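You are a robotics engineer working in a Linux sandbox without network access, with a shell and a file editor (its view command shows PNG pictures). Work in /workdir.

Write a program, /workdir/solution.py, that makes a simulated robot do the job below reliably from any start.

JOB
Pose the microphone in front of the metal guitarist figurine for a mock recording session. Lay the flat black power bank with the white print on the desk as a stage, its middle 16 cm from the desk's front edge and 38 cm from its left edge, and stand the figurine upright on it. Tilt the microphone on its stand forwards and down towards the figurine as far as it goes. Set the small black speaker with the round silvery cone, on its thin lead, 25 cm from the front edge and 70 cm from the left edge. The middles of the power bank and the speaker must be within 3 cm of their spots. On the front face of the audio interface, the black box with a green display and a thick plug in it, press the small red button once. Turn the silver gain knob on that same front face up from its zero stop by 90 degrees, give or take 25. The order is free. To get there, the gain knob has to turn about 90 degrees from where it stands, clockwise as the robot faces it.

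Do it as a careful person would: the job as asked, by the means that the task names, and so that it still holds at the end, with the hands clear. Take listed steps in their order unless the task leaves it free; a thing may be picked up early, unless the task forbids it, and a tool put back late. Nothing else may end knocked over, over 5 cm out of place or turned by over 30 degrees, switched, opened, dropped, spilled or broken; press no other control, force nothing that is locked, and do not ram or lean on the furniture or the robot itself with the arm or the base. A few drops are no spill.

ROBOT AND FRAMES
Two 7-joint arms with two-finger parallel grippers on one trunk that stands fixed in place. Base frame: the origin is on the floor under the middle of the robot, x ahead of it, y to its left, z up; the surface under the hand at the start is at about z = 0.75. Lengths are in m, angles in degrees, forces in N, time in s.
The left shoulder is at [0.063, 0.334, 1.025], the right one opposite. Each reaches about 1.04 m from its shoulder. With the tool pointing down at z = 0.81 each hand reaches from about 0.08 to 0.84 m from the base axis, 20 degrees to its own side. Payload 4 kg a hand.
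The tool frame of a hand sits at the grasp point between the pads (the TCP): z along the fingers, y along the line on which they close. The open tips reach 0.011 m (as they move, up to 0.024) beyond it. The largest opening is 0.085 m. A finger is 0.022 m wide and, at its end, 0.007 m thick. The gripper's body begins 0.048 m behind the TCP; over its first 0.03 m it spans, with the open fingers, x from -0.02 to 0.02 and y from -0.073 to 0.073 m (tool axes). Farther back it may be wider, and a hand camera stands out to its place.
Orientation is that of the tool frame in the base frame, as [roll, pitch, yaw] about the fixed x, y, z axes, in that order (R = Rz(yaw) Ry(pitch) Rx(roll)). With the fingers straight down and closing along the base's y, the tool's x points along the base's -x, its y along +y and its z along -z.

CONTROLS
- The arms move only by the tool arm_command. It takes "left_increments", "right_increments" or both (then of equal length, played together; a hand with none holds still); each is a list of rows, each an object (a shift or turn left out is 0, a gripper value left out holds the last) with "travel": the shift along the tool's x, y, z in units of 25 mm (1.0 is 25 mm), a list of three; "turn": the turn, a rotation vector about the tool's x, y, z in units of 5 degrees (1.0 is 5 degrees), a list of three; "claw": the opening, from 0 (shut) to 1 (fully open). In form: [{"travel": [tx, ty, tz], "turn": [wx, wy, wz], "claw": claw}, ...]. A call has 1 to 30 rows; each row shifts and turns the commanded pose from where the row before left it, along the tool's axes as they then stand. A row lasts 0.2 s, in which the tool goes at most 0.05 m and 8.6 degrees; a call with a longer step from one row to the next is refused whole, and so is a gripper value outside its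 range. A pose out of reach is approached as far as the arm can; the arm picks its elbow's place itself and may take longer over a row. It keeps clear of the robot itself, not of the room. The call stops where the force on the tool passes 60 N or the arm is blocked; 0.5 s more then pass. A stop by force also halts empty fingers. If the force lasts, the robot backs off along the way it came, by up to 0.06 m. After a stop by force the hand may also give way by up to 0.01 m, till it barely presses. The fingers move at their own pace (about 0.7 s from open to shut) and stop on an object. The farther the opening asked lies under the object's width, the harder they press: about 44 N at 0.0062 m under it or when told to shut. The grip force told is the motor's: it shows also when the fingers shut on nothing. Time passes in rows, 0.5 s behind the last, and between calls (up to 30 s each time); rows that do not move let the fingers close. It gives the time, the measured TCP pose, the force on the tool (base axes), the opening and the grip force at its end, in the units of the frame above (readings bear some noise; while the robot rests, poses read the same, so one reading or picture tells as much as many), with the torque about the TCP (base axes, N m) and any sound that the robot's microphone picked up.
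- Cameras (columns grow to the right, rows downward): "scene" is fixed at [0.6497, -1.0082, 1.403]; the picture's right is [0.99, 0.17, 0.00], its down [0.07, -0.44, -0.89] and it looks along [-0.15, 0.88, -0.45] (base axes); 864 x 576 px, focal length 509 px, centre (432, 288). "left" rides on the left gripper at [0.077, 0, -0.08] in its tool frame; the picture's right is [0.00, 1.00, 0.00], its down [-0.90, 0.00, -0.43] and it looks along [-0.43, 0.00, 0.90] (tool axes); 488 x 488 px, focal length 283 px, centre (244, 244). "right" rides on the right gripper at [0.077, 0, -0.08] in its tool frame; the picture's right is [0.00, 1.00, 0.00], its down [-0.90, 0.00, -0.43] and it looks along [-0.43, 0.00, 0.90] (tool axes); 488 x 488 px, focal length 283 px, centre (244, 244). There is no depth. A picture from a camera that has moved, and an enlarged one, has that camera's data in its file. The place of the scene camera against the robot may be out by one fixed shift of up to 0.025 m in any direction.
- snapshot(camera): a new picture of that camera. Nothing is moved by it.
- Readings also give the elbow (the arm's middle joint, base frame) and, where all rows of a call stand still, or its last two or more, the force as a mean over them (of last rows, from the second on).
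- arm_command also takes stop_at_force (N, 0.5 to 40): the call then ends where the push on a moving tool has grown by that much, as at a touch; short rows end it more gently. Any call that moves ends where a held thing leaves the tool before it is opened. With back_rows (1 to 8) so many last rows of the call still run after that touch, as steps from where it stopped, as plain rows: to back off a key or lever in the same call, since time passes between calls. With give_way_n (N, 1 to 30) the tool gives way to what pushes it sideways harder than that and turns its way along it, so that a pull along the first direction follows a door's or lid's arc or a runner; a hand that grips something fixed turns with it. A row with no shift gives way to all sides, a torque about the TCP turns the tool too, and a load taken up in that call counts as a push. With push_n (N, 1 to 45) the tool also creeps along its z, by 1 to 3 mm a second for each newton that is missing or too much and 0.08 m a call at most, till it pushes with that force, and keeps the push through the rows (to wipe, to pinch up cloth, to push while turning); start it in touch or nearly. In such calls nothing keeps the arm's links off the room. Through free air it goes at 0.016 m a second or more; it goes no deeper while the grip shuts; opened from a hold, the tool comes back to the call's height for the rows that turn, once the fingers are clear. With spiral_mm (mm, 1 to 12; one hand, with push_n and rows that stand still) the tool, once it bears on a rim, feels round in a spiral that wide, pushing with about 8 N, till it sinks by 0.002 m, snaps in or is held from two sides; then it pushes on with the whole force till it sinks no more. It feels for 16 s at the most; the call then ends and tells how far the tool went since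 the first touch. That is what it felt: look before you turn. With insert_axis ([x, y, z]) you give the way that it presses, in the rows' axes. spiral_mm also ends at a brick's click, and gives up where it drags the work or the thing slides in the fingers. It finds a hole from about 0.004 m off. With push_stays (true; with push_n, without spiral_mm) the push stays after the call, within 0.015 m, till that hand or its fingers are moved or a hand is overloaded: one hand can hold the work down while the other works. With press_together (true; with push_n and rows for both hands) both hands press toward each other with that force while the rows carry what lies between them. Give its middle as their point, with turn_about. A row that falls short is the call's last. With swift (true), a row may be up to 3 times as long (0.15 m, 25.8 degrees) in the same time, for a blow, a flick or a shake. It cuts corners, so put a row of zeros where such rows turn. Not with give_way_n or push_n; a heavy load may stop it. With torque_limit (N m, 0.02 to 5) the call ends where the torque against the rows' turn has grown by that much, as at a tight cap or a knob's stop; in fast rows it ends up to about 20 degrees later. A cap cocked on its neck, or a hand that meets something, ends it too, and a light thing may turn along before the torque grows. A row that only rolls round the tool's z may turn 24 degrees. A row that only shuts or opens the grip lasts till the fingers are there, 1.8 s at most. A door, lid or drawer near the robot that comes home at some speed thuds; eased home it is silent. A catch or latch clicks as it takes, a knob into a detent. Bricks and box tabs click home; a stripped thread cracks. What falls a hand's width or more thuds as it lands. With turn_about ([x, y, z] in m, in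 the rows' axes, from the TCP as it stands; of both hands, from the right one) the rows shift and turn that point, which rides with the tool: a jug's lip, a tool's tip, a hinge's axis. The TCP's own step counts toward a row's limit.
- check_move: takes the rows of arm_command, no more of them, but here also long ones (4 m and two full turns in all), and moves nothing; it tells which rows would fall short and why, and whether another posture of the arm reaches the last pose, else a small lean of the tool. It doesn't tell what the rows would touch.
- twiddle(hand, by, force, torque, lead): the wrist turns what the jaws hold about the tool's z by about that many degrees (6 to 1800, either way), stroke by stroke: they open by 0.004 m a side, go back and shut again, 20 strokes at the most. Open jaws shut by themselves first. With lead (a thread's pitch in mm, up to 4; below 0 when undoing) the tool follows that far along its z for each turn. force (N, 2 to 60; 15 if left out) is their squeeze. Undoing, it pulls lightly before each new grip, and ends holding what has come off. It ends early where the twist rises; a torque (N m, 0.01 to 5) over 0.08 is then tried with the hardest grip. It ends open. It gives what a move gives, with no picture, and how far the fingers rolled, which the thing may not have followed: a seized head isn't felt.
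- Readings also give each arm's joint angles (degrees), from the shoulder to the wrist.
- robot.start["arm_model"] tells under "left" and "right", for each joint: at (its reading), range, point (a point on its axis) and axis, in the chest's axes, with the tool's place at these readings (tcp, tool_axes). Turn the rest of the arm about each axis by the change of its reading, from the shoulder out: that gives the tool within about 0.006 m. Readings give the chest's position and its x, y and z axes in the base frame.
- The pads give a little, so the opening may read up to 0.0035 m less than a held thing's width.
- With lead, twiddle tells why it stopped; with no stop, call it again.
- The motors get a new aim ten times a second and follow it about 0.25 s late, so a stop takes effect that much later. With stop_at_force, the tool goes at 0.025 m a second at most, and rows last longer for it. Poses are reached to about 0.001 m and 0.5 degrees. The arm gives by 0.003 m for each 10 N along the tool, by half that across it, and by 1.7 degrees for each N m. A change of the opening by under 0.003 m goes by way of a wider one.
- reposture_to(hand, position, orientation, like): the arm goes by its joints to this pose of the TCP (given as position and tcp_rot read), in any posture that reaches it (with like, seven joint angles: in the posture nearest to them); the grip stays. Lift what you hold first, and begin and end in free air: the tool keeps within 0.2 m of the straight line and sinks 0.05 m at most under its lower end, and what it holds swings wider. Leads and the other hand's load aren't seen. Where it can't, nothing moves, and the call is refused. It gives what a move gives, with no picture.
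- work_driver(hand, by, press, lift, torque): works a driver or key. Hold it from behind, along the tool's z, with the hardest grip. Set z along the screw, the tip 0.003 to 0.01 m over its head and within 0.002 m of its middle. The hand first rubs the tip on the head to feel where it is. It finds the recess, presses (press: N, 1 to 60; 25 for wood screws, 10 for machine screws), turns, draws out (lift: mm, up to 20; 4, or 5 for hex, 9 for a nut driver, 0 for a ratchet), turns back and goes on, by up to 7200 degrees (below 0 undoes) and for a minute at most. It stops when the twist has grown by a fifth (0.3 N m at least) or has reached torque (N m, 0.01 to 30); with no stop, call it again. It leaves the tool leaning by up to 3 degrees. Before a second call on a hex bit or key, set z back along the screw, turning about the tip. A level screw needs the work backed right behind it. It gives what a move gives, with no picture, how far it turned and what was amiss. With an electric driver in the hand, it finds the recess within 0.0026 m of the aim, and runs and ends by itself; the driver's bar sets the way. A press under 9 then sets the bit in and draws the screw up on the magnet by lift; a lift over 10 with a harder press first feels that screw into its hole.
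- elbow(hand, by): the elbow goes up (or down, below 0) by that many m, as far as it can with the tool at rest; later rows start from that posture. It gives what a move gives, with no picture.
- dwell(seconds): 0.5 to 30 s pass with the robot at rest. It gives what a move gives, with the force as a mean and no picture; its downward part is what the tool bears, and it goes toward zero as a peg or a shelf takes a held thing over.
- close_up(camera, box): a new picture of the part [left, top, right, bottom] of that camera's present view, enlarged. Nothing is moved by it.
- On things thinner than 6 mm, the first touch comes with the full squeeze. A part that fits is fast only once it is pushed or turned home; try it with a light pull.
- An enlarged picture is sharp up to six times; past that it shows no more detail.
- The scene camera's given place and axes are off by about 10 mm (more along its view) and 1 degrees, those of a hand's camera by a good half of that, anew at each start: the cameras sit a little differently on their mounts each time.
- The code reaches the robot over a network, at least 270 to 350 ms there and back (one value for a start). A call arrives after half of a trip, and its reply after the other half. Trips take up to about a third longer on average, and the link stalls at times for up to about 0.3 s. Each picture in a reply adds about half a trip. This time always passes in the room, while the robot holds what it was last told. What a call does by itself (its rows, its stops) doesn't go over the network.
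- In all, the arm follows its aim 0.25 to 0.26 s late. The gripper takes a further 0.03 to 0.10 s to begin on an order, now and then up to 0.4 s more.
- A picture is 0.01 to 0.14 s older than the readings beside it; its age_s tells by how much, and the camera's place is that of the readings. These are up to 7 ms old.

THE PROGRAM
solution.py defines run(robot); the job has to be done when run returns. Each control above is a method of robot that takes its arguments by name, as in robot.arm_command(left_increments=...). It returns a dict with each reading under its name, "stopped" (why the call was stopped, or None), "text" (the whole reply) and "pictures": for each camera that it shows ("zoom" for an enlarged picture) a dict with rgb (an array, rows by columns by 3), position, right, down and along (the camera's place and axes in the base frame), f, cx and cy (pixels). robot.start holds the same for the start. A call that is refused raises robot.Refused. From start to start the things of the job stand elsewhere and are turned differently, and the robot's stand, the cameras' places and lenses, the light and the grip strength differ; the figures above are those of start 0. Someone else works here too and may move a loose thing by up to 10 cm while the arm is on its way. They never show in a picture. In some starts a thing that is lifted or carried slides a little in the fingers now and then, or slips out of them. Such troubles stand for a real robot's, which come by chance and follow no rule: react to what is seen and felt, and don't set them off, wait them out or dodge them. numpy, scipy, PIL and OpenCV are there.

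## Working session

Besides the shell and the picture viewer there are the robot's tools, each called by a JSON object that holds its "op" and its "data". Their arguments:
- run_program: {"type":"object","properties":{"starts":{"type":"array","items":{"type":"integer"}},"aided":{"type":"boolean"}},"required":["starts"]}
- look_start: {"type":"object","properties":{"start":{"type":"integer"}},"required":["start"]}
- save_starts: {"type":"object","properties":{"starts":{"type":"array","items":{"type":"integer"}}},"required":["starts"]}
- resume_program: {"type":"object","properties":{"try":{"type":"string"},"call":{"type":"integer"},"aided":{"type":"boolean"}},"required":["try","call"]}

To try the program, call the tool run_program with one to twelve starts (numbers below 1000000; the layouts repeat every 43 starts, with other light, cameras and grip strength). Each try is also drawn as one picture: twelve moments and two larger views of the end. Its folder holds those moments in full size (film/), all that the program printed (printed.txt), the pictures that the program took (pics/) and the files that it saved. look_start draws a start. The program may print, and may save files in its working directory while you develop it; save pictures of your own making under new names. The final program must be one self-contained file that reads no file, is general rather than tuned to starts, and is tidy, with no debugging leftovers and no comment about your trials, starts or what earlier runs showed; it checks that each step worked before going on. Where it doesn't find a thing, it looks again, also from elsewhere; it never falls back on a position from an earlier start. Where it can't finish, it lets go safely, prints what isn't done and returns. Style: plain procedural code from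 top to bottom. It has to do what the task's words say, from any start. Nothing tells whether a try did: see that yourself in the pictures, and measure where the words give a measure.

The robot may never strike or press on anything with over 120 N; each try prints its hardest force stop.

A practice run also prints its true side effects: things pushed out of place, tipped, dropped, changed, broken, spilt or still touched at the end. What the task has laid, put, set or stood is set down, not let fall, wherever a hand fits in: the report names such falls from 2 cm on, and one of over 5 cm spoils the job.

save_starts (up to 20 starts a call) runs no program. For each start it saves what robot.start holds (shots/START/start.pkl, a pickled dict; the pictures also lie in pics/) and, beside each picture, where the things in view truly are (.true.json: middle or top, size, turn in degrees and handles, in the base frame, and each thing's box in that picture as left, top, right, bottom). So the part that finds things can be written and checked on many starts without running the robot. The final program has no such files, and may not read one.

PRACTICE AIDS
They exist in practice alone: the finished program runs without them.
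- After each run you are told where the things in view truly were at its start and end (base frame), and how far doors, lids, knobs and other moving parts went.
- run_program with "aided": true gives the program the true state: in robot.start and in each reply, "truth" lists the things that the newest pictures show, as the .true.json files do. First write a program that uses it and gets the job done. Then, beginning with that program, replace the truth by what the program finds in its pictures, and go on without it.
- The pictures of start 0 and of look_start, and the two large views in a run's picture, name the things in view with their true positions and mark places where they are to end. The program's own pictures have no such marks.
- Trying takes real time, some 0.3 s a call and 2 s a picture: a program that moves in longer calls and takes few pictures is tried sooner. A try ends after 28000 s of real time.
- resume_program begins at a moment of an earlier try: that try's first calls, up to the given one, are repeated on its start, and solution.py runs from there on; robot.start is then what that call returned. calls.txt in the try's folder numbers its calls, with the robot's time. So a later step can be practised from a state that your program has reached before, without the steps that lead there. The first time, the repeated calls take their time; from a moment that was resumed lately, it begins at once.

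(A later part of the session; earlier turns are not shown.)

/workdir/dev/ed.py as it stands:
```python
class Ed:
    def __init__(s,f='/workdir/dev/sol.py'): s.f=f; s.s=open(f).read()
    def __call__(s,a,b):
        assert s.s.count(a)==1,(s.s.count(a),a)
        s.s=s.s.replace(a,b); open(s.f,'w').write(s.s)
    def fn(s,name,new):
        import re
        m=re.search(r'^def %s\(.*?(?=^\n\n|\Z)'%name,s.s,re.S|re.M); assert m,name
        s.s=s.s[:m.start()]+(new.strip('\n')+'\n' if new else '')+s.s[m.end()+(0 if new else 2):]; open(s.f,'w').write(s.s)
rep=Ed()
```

```bash
cd /workdir && sed -n 451,900p dev/sol.py; cat dev/mk.sh; cat dev/debug.py
```

```text
    return first_edge(views, np.split(line((20, 0, 0), (230, 0, 0), 45), 3), pose + [0, 0.2, 0, 0], Y)


def get_bearings(robot):
    views = [] if aim else [make_view(hand, robot.start['pictures'][hand]) for hand in SHOULDER]
    for hand, side in (('left', 1), ('right', -1)):
        aim[hand] = measured(hand)
        move(robot, hand, (0.46, 0.3 * side, 1.15), tool(0, 0, -90 * side))
        views.append(snap(robot, hand))
    views += lookout_views(robot, ahead=0 if len(views) > 2 else 1)
    calibrate(views)
    views = [mounted(view) for view in views]
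    places['desk'] = desk_corner(views)


def lookout_views(robot, ahead):
    views = []
    for hand in LOOKOUTS:
        for index in range(len(LOOKOUTS[hand])):
            go_to_lookout(robot, hand, index, ahead)
            views.append(snap(robot, hand))
    return views


def locate(views, name):
    """Searches the bare desk for a thing; the figurine may stand on the power bank too."""
    step = {'power bank': (0.006, 0.006, 0, 16), 'figurine': (0.004, 0.004, 0, 18), 'speaker': (0.004, 0.004, 0, 60)}[name]
    poses = grid(np.r_[on_desk(0.28, 0.64), 0], (0.28, 0.55, 0, 90 if name == 'power bank' else 180), step)
    poses = np.vstack([some[stands_free(views, some[:, 0])] for some in np.array_split(poses, 4)])
    if name == 'figurine' and places['power bank'] is not None:
        poses = np.vstack([poses, grid(top_of(places['power bank']), (0.05, 0.05, 0, 180), step)])
    return best_pose(views, name, poses, step)


def survey(robot):
    """Looks over the desk for the loose things, and again from elsewhere if one is missing."""
    views, missing = [], list(GRASPS)
    for ahead in (0, 1):
        views += [mounted(view) for view in lookout_views(robot, ahead)]
        for name in missing:
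            places[name] = locate(views, name)
        missing = [name for name in missing if places[name] is None]
        if not missing:
            return


# ---------------------------------------------------------------- power bank, figurine and speaker

def top_of(bank):
    """The pose in which the figurine stands on the power bank, facing the back of the desk."""
    return np.r_[bank[:2], bank[2] + BANK_THICKNESS, 90 + wrap(bank[3] - 90, 180)]


def bearing(hand, point):
    x, y = point[:2] - SHOULDER[hand]
    return np.degrees(np.arctan2(y, x))


def plan_route(hand, name, goal, roll=None):
    """The places on the ground that the thing passes on its way to the goal, each with the tool's roll."""
    start = places[name]
    first, last = bearing(hand, start), bearing(hand, goal)
    rolls = first + wrap(start[3] - first + np.array([0, 180])) if roll is None else [roll]
    period = 360 if name == 'figurine' else 180
    swings = [0] if name == 'speaker' else wrap(goal[3] - start[3], period) + np.array([-period, 0, period])
    roll, swing = min(itertools.product(rolls, swings),
                      key=lambda way: max(abs(way[0] - first), abs(way[0] + way[1] - last)) + 0.3 * abs(way[1]))
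    count = int(max(apart(start, goal), 0.15 * np.radians(abs(swing))) / GRASPS[name]['pace']) + 2
    route = np.linspace(np.r_[start[:3], roll], np.r_[goal[:3], roll + swing], count)
    route[:, 2] = np.maximum(*[np.interp(apart(route, end), (0.1, 0.115), (end[2], DESK_Z)) for end in (start, goal)])
    return route


def room_beside(route, figurine):
    """The least gap between the figurine and the hand, camera included, on a route low over the desk."""
    limbs = [(72, -12, 0), (52, -12, 0), (52, 2, 0), (-50, -12, 0)]
    rim = world(figurine, limbs + [(x, y, 0) for x in (30, -3, -36) for y in (23, 0, -23)])
    local = ((rim - route[:, None, :3]) @ turn(UP, route[:, 3]))[..., :2]
    boxes = [((0, 0), (0.02, 0.075)), ((0.022, 0), (0.083, 0.048))]
    return min(np.linalg.norm(np.maximum(abs(local - middle) - half, 0), axis=-1).min() for middle, half in boxes)


def parking_place(route):
    """The nearest free place for the figurine that is clear of the route and in the left hand's reach."""
    figurine, speaker = places['figurine'], places['speaker']
    spots = [np.r_[on_desk(u, v), figurine[3]] for u in np.arange(0.07, 0.21, 0.015) for v in np.arange(0.12, 1, 0.015)]
    spots = [spot for spot in spots if 0.3 < apart(spot, SHOULDER['left']) < REACH - 0.01
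             and room_beside(route, spot) > 0.04 and (speaker is None or apart(spot, speaker) > 0.09)]
    if not spots:
        raise Trouble('there is no free place for the figurine')
    return min(spots, key=lambda spot: apart(spot, figurine))


def grasp_pose(hand, name, pose, height):
    """Fingers down over a pose of a route; they lean outwards just enough to reach a far thing."""
    heading = bearing(hand, places[name])
    excess = np.clip(apart(places[name], SHOULDER[hand]) - 0.68, 0, 0.13)
    return pose[:3] + height * UP, tool(heading, np.degrees(np.arcsin(excess / 0.31)), pose[3] - heading)


def check_place(robot, hand, name):
    """Takes a close look at a thing, which has to be about where it was last seen."""
    seen = find([look(robot, hand)], name, places[name], (0.06, 0.06, 0, 180), (0.002, 0.002, 0, 10))
    if seen is None or apart(seen, places[name]) > 0.012:
        raise Trouble(f'the {name} is not where it was')
    places[name] = seen


def pick(robot, hand, name, pose):
    """Grips the thing at the first pose of a route. Returns the tool's roll, as set by looks on the way down."""
    grasp = GRASPS[name]
    move(robot, hand, above(hand, pose), tool((bearing(hand, pose) + pose[3]) / 2))
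    for height in (grasp['view'], grasp['height'] + 0.035):
        move(robot, hand, *grasp_pose(hand, name, pose, height), step=0.03)
        check_place(robot, hand, name)
        pose = np.r_[places[name][:3], pose[3] + wrap(places[name][3] - pose[3], 180)]
    claw(robot, hand, grasp['opening'])
    move(robot, hand, *grasp_pose(hand, name, pose, height))
    if move(robot, hand, *grasp_pose(hand, name, pose, grasp['height']), step=0.005, stop_at_force=6):
        raise Trouble(f'the fingers met something beside the {name}')
    settle(robot, hand)
    if abs(claw(robot, hand, grasp['grip']) - grasp['width']) > 0.003:
        raise Trouble(f'the {name} is not between the fingers')
    return pose[3]


def holds(hand, name):
    return reading[hand + '_width'] > GRASPS[name]['grip'] + 0.002


def take_along(robot, hand, name, poses, step=0.04):
    follow(robot, hand, poses, step)
    if not holds(hand, name):
        raise Trouble(f'the {name} slipped out')


def set_down(robot, hand, name):
    """Lowers what the hand still holds until it touches."""
    if holds(hand, name):
        x, y, _ = aim[hand][0]
        move(robot, hand, (x, y, DESK_Z + GRASPS[name]['height'] - 0.005), step=0.002, stop_at_force=4)


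def bring(robot, hand, name, route):
    """Takes the held thing along the route, and back if the stage has gone from under it."""
    poses = [grasp_pose(hand, name, pose, GRASPS[name]['height'] + LIFT) for pose in route]
    try:
        take_along(robot, hand, name, poses[:1], step=0.01)
        take_along(robot, hand, name, poses[1:])
        if route[-1, 2] > DESK_Z + 0.01:
            try:
                check_place(robot, hand, 'power bank')
            except Trouble:
                take_along(robot, hand, name, poses[::-1])
                raise
        take_along(robot, hand, name, poses[-1:])
        settle(robot, hand)
    finally:
        set_down(robot, hand, name)


def carry(robot, name, goal):
    """Moves a thing to its goal, or half way if the left hand does not reach it. The figurine makes way first."""
    start = places[name]
    hand = 'right' if name == 'speaker' else 'left'
    if hand == 'left' and apart(start, SHOULDER[hand]) > REACH:
        hand, goal = 'right', np.r_[(start[:2] + goal[:2]) / 2, DESK_Z, start[3]]
    route = plan_route(hand, name, goal)
    if name != 'figurine' and places['figurine'] is not None and room_beside(route, places['figurine']) < 0.02:
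        return carry(robot, 'figurine', parking_place(route))
    try:
        roll = pick(robot, hand, name, route[0])
        bring(robot, hand, name, plan_route(hand, name, goal, roll))
    finally:
        claw(robot, hand, GRASPS[name]['opening'])
        go_home(robot, hand)


def misplaced():
    """The loose things that were not seen at their goals, each with its goal."""
    bank = places['power bank']
    goals = {'power bank': np.r_[on_desk(*STAGE_SPOT), 90], 'figurine': None,
             'speaker': np.r_[on_desk(*SPEAKER_SPOT), 0]}
    if bank is not None and apart(bank, goals['power bank']) < TOLERANCE:
        goals['figurine'] = top_of(bank)
    return {name: goal for name, goal in goals.items()
            if goal is None or places[name] is None or np.linalg.norm((places[name] - goal)[:3]) > TOLERANCE}


def arrange_things(robot):
    for _ in range(6):
        survey(robot)
        jobs = [(name, goal) for name, goal in misplaced().items() if goal is not None and places[name] is not None]
        if not jobs:
            break
        carry(robot, *jobs[0])
    if misplaced():
        raise Trouble('not seen in place: ' + ', '.join(misplaced()))


# ---------------------------------------------------------------- audio interface

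def at_panel(point, twist=0.0, slant=0.0):
    """The tool pose with the fingers' leading edge at a point of the interface, twisted about the knob's axis.

    The tool leans forwards no more than the reach calls for, which keeps the wrist bent and steady."""
    pose = places['interface']
    knob, spin = world(pose, KNOB), turn(turn(UP, pose[3]) @ X, twist)
    orientation = tool(pose[3] + slant, np.interp(apart(knob, SHOULDER['right']), (0.8, 0.98), (31, 48)))
    return knob + spin @ (world(pose, point) - knob - orientation @ FINGER_EDGE), spin @ orientation


def look_at_panel(robot):
    """Draws back to look at the interface. Returns an enlarged view of its knob and button."""
    move(robot, 'right', *at_panel(KNOB + (-90, 0, 80)), step=0.025)
    view = look(robot, 'right')
    views = [enlarge(robot, view, world(places['interface'], (20, 3, 35)), 115)]
    pose = find(views, 'interface', places['interface'], (0.024, 0.024, 0, 12), (0.002, 0.002, 0, 3))
    if pose is None:
        raise Trouble('the interface is not where it was')
    places['interface'] = pose
    return enlarge(robot, view, world(pose, (KNOB + BUTTON) / 2), 42)


def locate_interface(robot):
    views = []
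    for from_left in (0.72, 0.9, 0.6):
        move(robot, 'right', on_desk(0.38, from_left, 0.3), tool(0, 34))
        views.append(look(robot, 'right'))
        pose = find(views, 'interface', np.r_[on_desk(0.58, 0.7), 0], (0.25, 0.4, 0, 48), (0.005, 0.005, 0, 8))
        if pose is not None:
            places['interface'] = pose
            return
    raise Trouble('the interface is not in sight')


def leave_panel(robot):
    position, orientation = aim['right']
    if position[2] < CLEAR_Z:
        move(robot, 'right', position - 0.04 * orientation[:, 2], step=0.01)
        move(robot, 'right', np.r_[position[:2] - 0.15 * orientation[:2, 2], CLEAR_Z + 0.04])
    go_to_lookout(robot, 'right')
    claw(robot, 'right', OPEN)


def pointer_angle(view):
    """Where the white line on the knob points, clockwise from straight up."""
    pose, middle = places['interface'], KNOB - 7.2 * X
    angles = np.arange(0, 360, 2)
    shifts = list(itertools.product([0], np.arange(-1.5, 1.6, 0.25), np.arange(-3, 3.1, 0.5)))
    poses = np.c_[world(pose, shifts), np.full(len(shifts), pose[3])]
    scores = [agreement([view], rod(middle + 2.3 * way, middle + 6.3 * way, 8, 0.6), poses, 'soft').max()
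              for way in turn(X, angles) @ UP]
    return angles[np.argmax(scores)]


def twist_knob(robot, degrees):
    """Turns the knob in short strokes, as the desk leaves the hand little room to swing."""
    grip = KNOB + (1, 0, 1)
    strokes = int(np.ceil(abs(degrees) / 31))
    twists = 8 + np.linspace(-0.5, 0.5, 7) * degrees / strokes
    claw(robot, 'right', 0.024)
    move(robot, 'right', *at_panel(grip - 18 * X, twists[0]), step=0.015)
    settle(robot, 'right')
    if move(robot, 'right', *at_panel(grip, twists[0]), step=0.003, stop_at_force=4):
        raise Trouble('the fingers met something beside the knob')
    for _ in range(strokes):
        settle(robot, 'right')
        try:
            if abs(claw(robot, 'right', 0.012) - 0.015) > 0.002:
                raise Trouble('the knob is not between the fingers')
            follow(robot, 'right', [at_panel(grip, twist) for twist in twists[1:]])
        finally:
            claw(robot, 'right', 0.023)
        follow(robot, 'right', [at_panel(grip, twist) for twist in twists[-2::-1]])
    move(robot, 'right', *at_panel(grip - 18 * X, twists[0]), step=0.006)


def turn_gain_up(robot):
    try:
        locate_interface(robot)
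        for _ in range(4):
            pointer = pointer_angle(look_at_panel(robot))
            missing = wrap(progress.setdefault('zero', pointer) + GAIN_TURN - pointer)
            if abs(missing) < 14:
                return
            twist_knob(robot, missing)
        raise Trouble('the knob does not follow the fingers')
    finally:
        leave_panel(robot)


def button_is_lit(view):
    return brightness(view, places['interface'], ring(BUTTON + X, X, 12, 1.5)) > 110


def push_button(robot):
    """Pushes in one stroke and at a slant: under a halting or a square push the button chatters."""
    far, near, pressed = [at_panel(BUTTON + depth * X, slant=12) for depth in (-15, -4, progress.setdefault('depth', 2.4))]
    claw(robot, 'right', 0)
    for pose, step in ((far, 0.015), (near, 0.004)):
        move(robot, 'right', *pose, step=step)
        settle(robot, 'right')
    move(robot, 'right', *pressed, step=0.004)
    if 'click' not in reading['text']:
        progress['depth'] += 1
    move(robot, 'right', *far)
    robot.dwell(seconds=3)      # the light is slow to come on


def press_button(robot):
    try:
        locate_interface(robot)
        lit = button_is_lit(look_at_panel(robot))
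        if lit == progress.setdefault('lit', lit):
            push_button(robot)
            if button_is_lit(look_at_panel(robot)) == lit:
                raise Trouble("the button's light has not changed")
    finally:
        leave_panel(robot)


# ---------------------------------------------------------------- microphone

def at_head(tilt, back=0.0):
    """The tool pose in which the upper of the open fingers lies on the microphone's head."""
    pose = places['microphone']
    orientation = tool(pose[3], 39 + 0.3 * tilt, -90)
    return world(pose, microphone_head(tilt)) + orientation @ (0, 0.019, 0.01 - back), orientation


def locate_microphone(robot):
    views = []
    for from_left in (0.58, 0.42, 0.7):
        move(robot, 'left', on_desk(0.3, from_left, 0.43), tool(0, 50, -90))
        views.append(look(robot, 'left'))
        pose = find(views, 'microphone', np.r_[on_desk(0.55, 0.42), 0], (0.17, 0.3, 0, 60), (0.003, 0.003, 0, 10))
        if pose is not None and len(views) > 1:
            break
    else:
        raise Trouble('the microphone is not in sight')
    move(robot, 'left', world(pose, microphone_head(RAISED)) + (-0.08, 0.08, 0.07), tool(-20, 45))
    views.append(look(robot, 'left'))
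    pose = find(views, 'microphone', pose, (0.03, 0.03, 0, 30), (0.002, 0.002, 0, 3))
    if pose is None:
        raise Trouble('the microphone is not where it was')
    places['microphone'] = pose


def head_tilt(robot):
    """Looks at the microphone from just outside its swing."""
    move(robot, 'left', *at_head(40, 0.12))
    views, tilts = [look(robot, 'left')], np.arange(10, 80)
    poses = grid(places['microphone'], (0, 0, 0, 6), (0, 0, 0, 0.5))[0]
    scores = [agreement(views, ball(microphone_head(tilt), 50, HEAD_RADIUS), poses, 'soft').max() for tilt in tilts]
    if max(scores) < 0.33:
        raise Trouble("the microphone's head is not in sight")
    return tilts[np.argmax(scores)]


def push_head_down(robot, start):
    """Draws the head along its arc until it stays behind while the force grows."""
    tilt = start - 8
    move(robot, 'left', *at_head(tilt, 0.09))
    try:
        move(robot, 'left', *at_head(tilt), step=0.02)
        for tilt in range(start, LOWERED + 25, 2):
            before = measured('left')[0]
            move(robot, 'left', *at_head(tilt), step=0.006)
            stalled = np.linalg.norm(measured('left')[0] - before) < 0.0015
            if force('left') > (33 if stalled else 42):
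                return
        raise Trouble('the microphone did not come to a stop')
    finally:
        tilt = min(tilt, LOWERED) - 8
        follow(robot, 'left', [at_head(tilt), at_head(tilt, 0.09)], step=0.015)


def tilt_microphone(robot):
    try:
        rise(robot, 'left')
        if 'microphone' not in places:
            locate_microphone(robot)
        push_head_down(robot, head_tilt(robot))
        if head_tilt(robot) < LOWERED - 4:
            raise Trouble('the microphone is not all the way down')
    finally:
        go_to_lookout(robot, 'left', 0)
        go_to_lookout(robot, 'left')


# ---------------------------------------------------------------- the job

def attempt(robot, step):
    """Tries a step up to four times. Returns what went wrong the last time, or None once it has worked."""
    for _ in range(4):
        try:
            return step(robot)
        except (Trouble, robot.Refused) as error:
            trouble = f"{step.__name__.replace('_', ' ')}: {error}"
            print('Trouble in', trouble)
    return trouble


def run(robot):
    for record in (reading, aim, mount, places, progress):
        record.clear()
    reading.update(robot.start)
    if attempt(robot, get_bearings):
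        print('Not done: the whole job, for the desk was not found.')
        return
    steps = (arrange_things, turn_gain_up, press_button, tilt_microphone, arrange_things)
    troubles = {step: attempt(robot, step) for step in steps}
    for trouble in filter(None, troubles.values()):
        print('Not done:', trouble)
    if not any(troubles.values()):
        print('The job is done.')
cd /workdir; cat dev/sol.py dev/debug.py "$@" > solution.py; python3 -m py_compile solution.py


# ================= development wrapper =================
import inspect, pickle, time
_run, _find = run, find
_log = open('log.txt', 'w')
_n = [0, 0]
def L(*a): print(*a, file=_log, flush=True)
def _who(): return '/'.join([f.function for f in inspect.stack(0)[2:] if f.function in globals() and f.function not in ('run', 'attempt', 'move', 'follow', 'snap', 'look')][:2][::-1])
def _brief(r):
    out = []
    for t in r.get('truth', []):
        if t['name'] in ('power bank', 'guitarist figurine', 'small speaker'): out.append(f"{t['name'][0]}{t['centre']}{t['yaw']:.0f}/{t['tilt']}".replace(' ', ''))
        if t['name'] in ('microphone', 'gain knob', 'phantom power button'): out.append(f"{t['name'][:2]}{t['now']}")
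    return ' '.join(out)
def find(views, name, middle, reach, step, *a, **k):
    t = time.time(); p = _find(views, name, middle, reach, step, *a, **k)
    L('   FIND', name, len(views), None if p is None else (p.round(4).tolist(), [round(float(agreement(views, q, p)[0]), 2) for q in OUTLINES[name]]), '%.1fs' % (time.time() - t))
    return p
def _traced(f):
    def g(*a, **k):
        r = f(*a, **k); L('   ', f.__name__.upper(), np.round(np.float64(r), 4).tolist() if r is not None else r); return r
    g.__name__ = f.__name__
    return g
for _f in ('pointer_angle', 'button_glow', 'button_is_lit', 'head_tilt', 'desk_corner', 'parking_place'):
    if _f in globals(): globals()[_f] = _traced(globals()[_f])
class _Robot:
    def __init__(s, r): s.r = r; s.start = r.start; s.Refused = r.Refused; s.last = ''
    def __getattr__(s, name):
        def call(**k):
            r = getattr(s.r, name)(**k); _n[0] += 1
            h = k.get('camera') or k.get('hand') or ('left' if 'left_increments' in k else 'right')
            if name in ('snapshot', 'close_up'):
                fn = '%03d_%s.pkl' % (_n[0], _who().replace('/', '-'))
                pickle.dump(dict(pic=r['pictures']['zoom' if name == 'close_up' else h], hand=h, state={a: b for a, b in {**reading, **r}.items() if a != 'pictures'}, places=dict(places), mount=dict(mount)), open(fn, 'wb'))
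                L(_n[0], 'PIC', fn)
            else:
                b = _brief(r)
                L(_n[0], f"{r['clock']:.0f}", _who(), h[0], r[h + '_position'], 'F', r[h + '_contact_force'], 'w', r[h + '_width'], 'q', np.round(r[h + '_joint angles']).astype(int).tolist(), 'e', np.round(r[h + '_elbow'], 2).tolist(), b if b != s.last else '', r['stopped'] or '', [l for l in r['text'].split('\n') if not l.startswith(('left', 'right', 'chest', 'clock', 'stopped'))] or '')
                s.last = b
            return {a: b for a, b in r.items() if a != 'truth'}
        return call
def run(robot):
    for h in SHOULDER:
        if h in robot.start.get('pictures', {}):
            pickle.dump(dict(pic=robot.start['pictures'][h], hand=h, state={a: b for a, b in robot.start.items() if a != 'pictures'}), open('000_start%s.pkl' % h, 'wb'))
    _run(_Robot(robot))
```

```bash
cd /workdir/dev && python3 - <<'E'
from ed import rep
rep('Tries a step up to four times.','Tries a step up to five times.')
rep('''    for _ in range(4):
        try:
            return step(robot)''','''    for _ in range(5):
        try:
            return step(robot)''')
E
cd /workdir && sh dev/mk.sh && awk 'length>120{print FILENAME": "FNR": "length}' dev/sol.py
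```

```text
dev/sol.py: 129: 124
dev/sol.py: 250: 124
dev/sol.py: 423: 121
dev/sol.py: 477: 123
dev/sol.py: 749: 123
```

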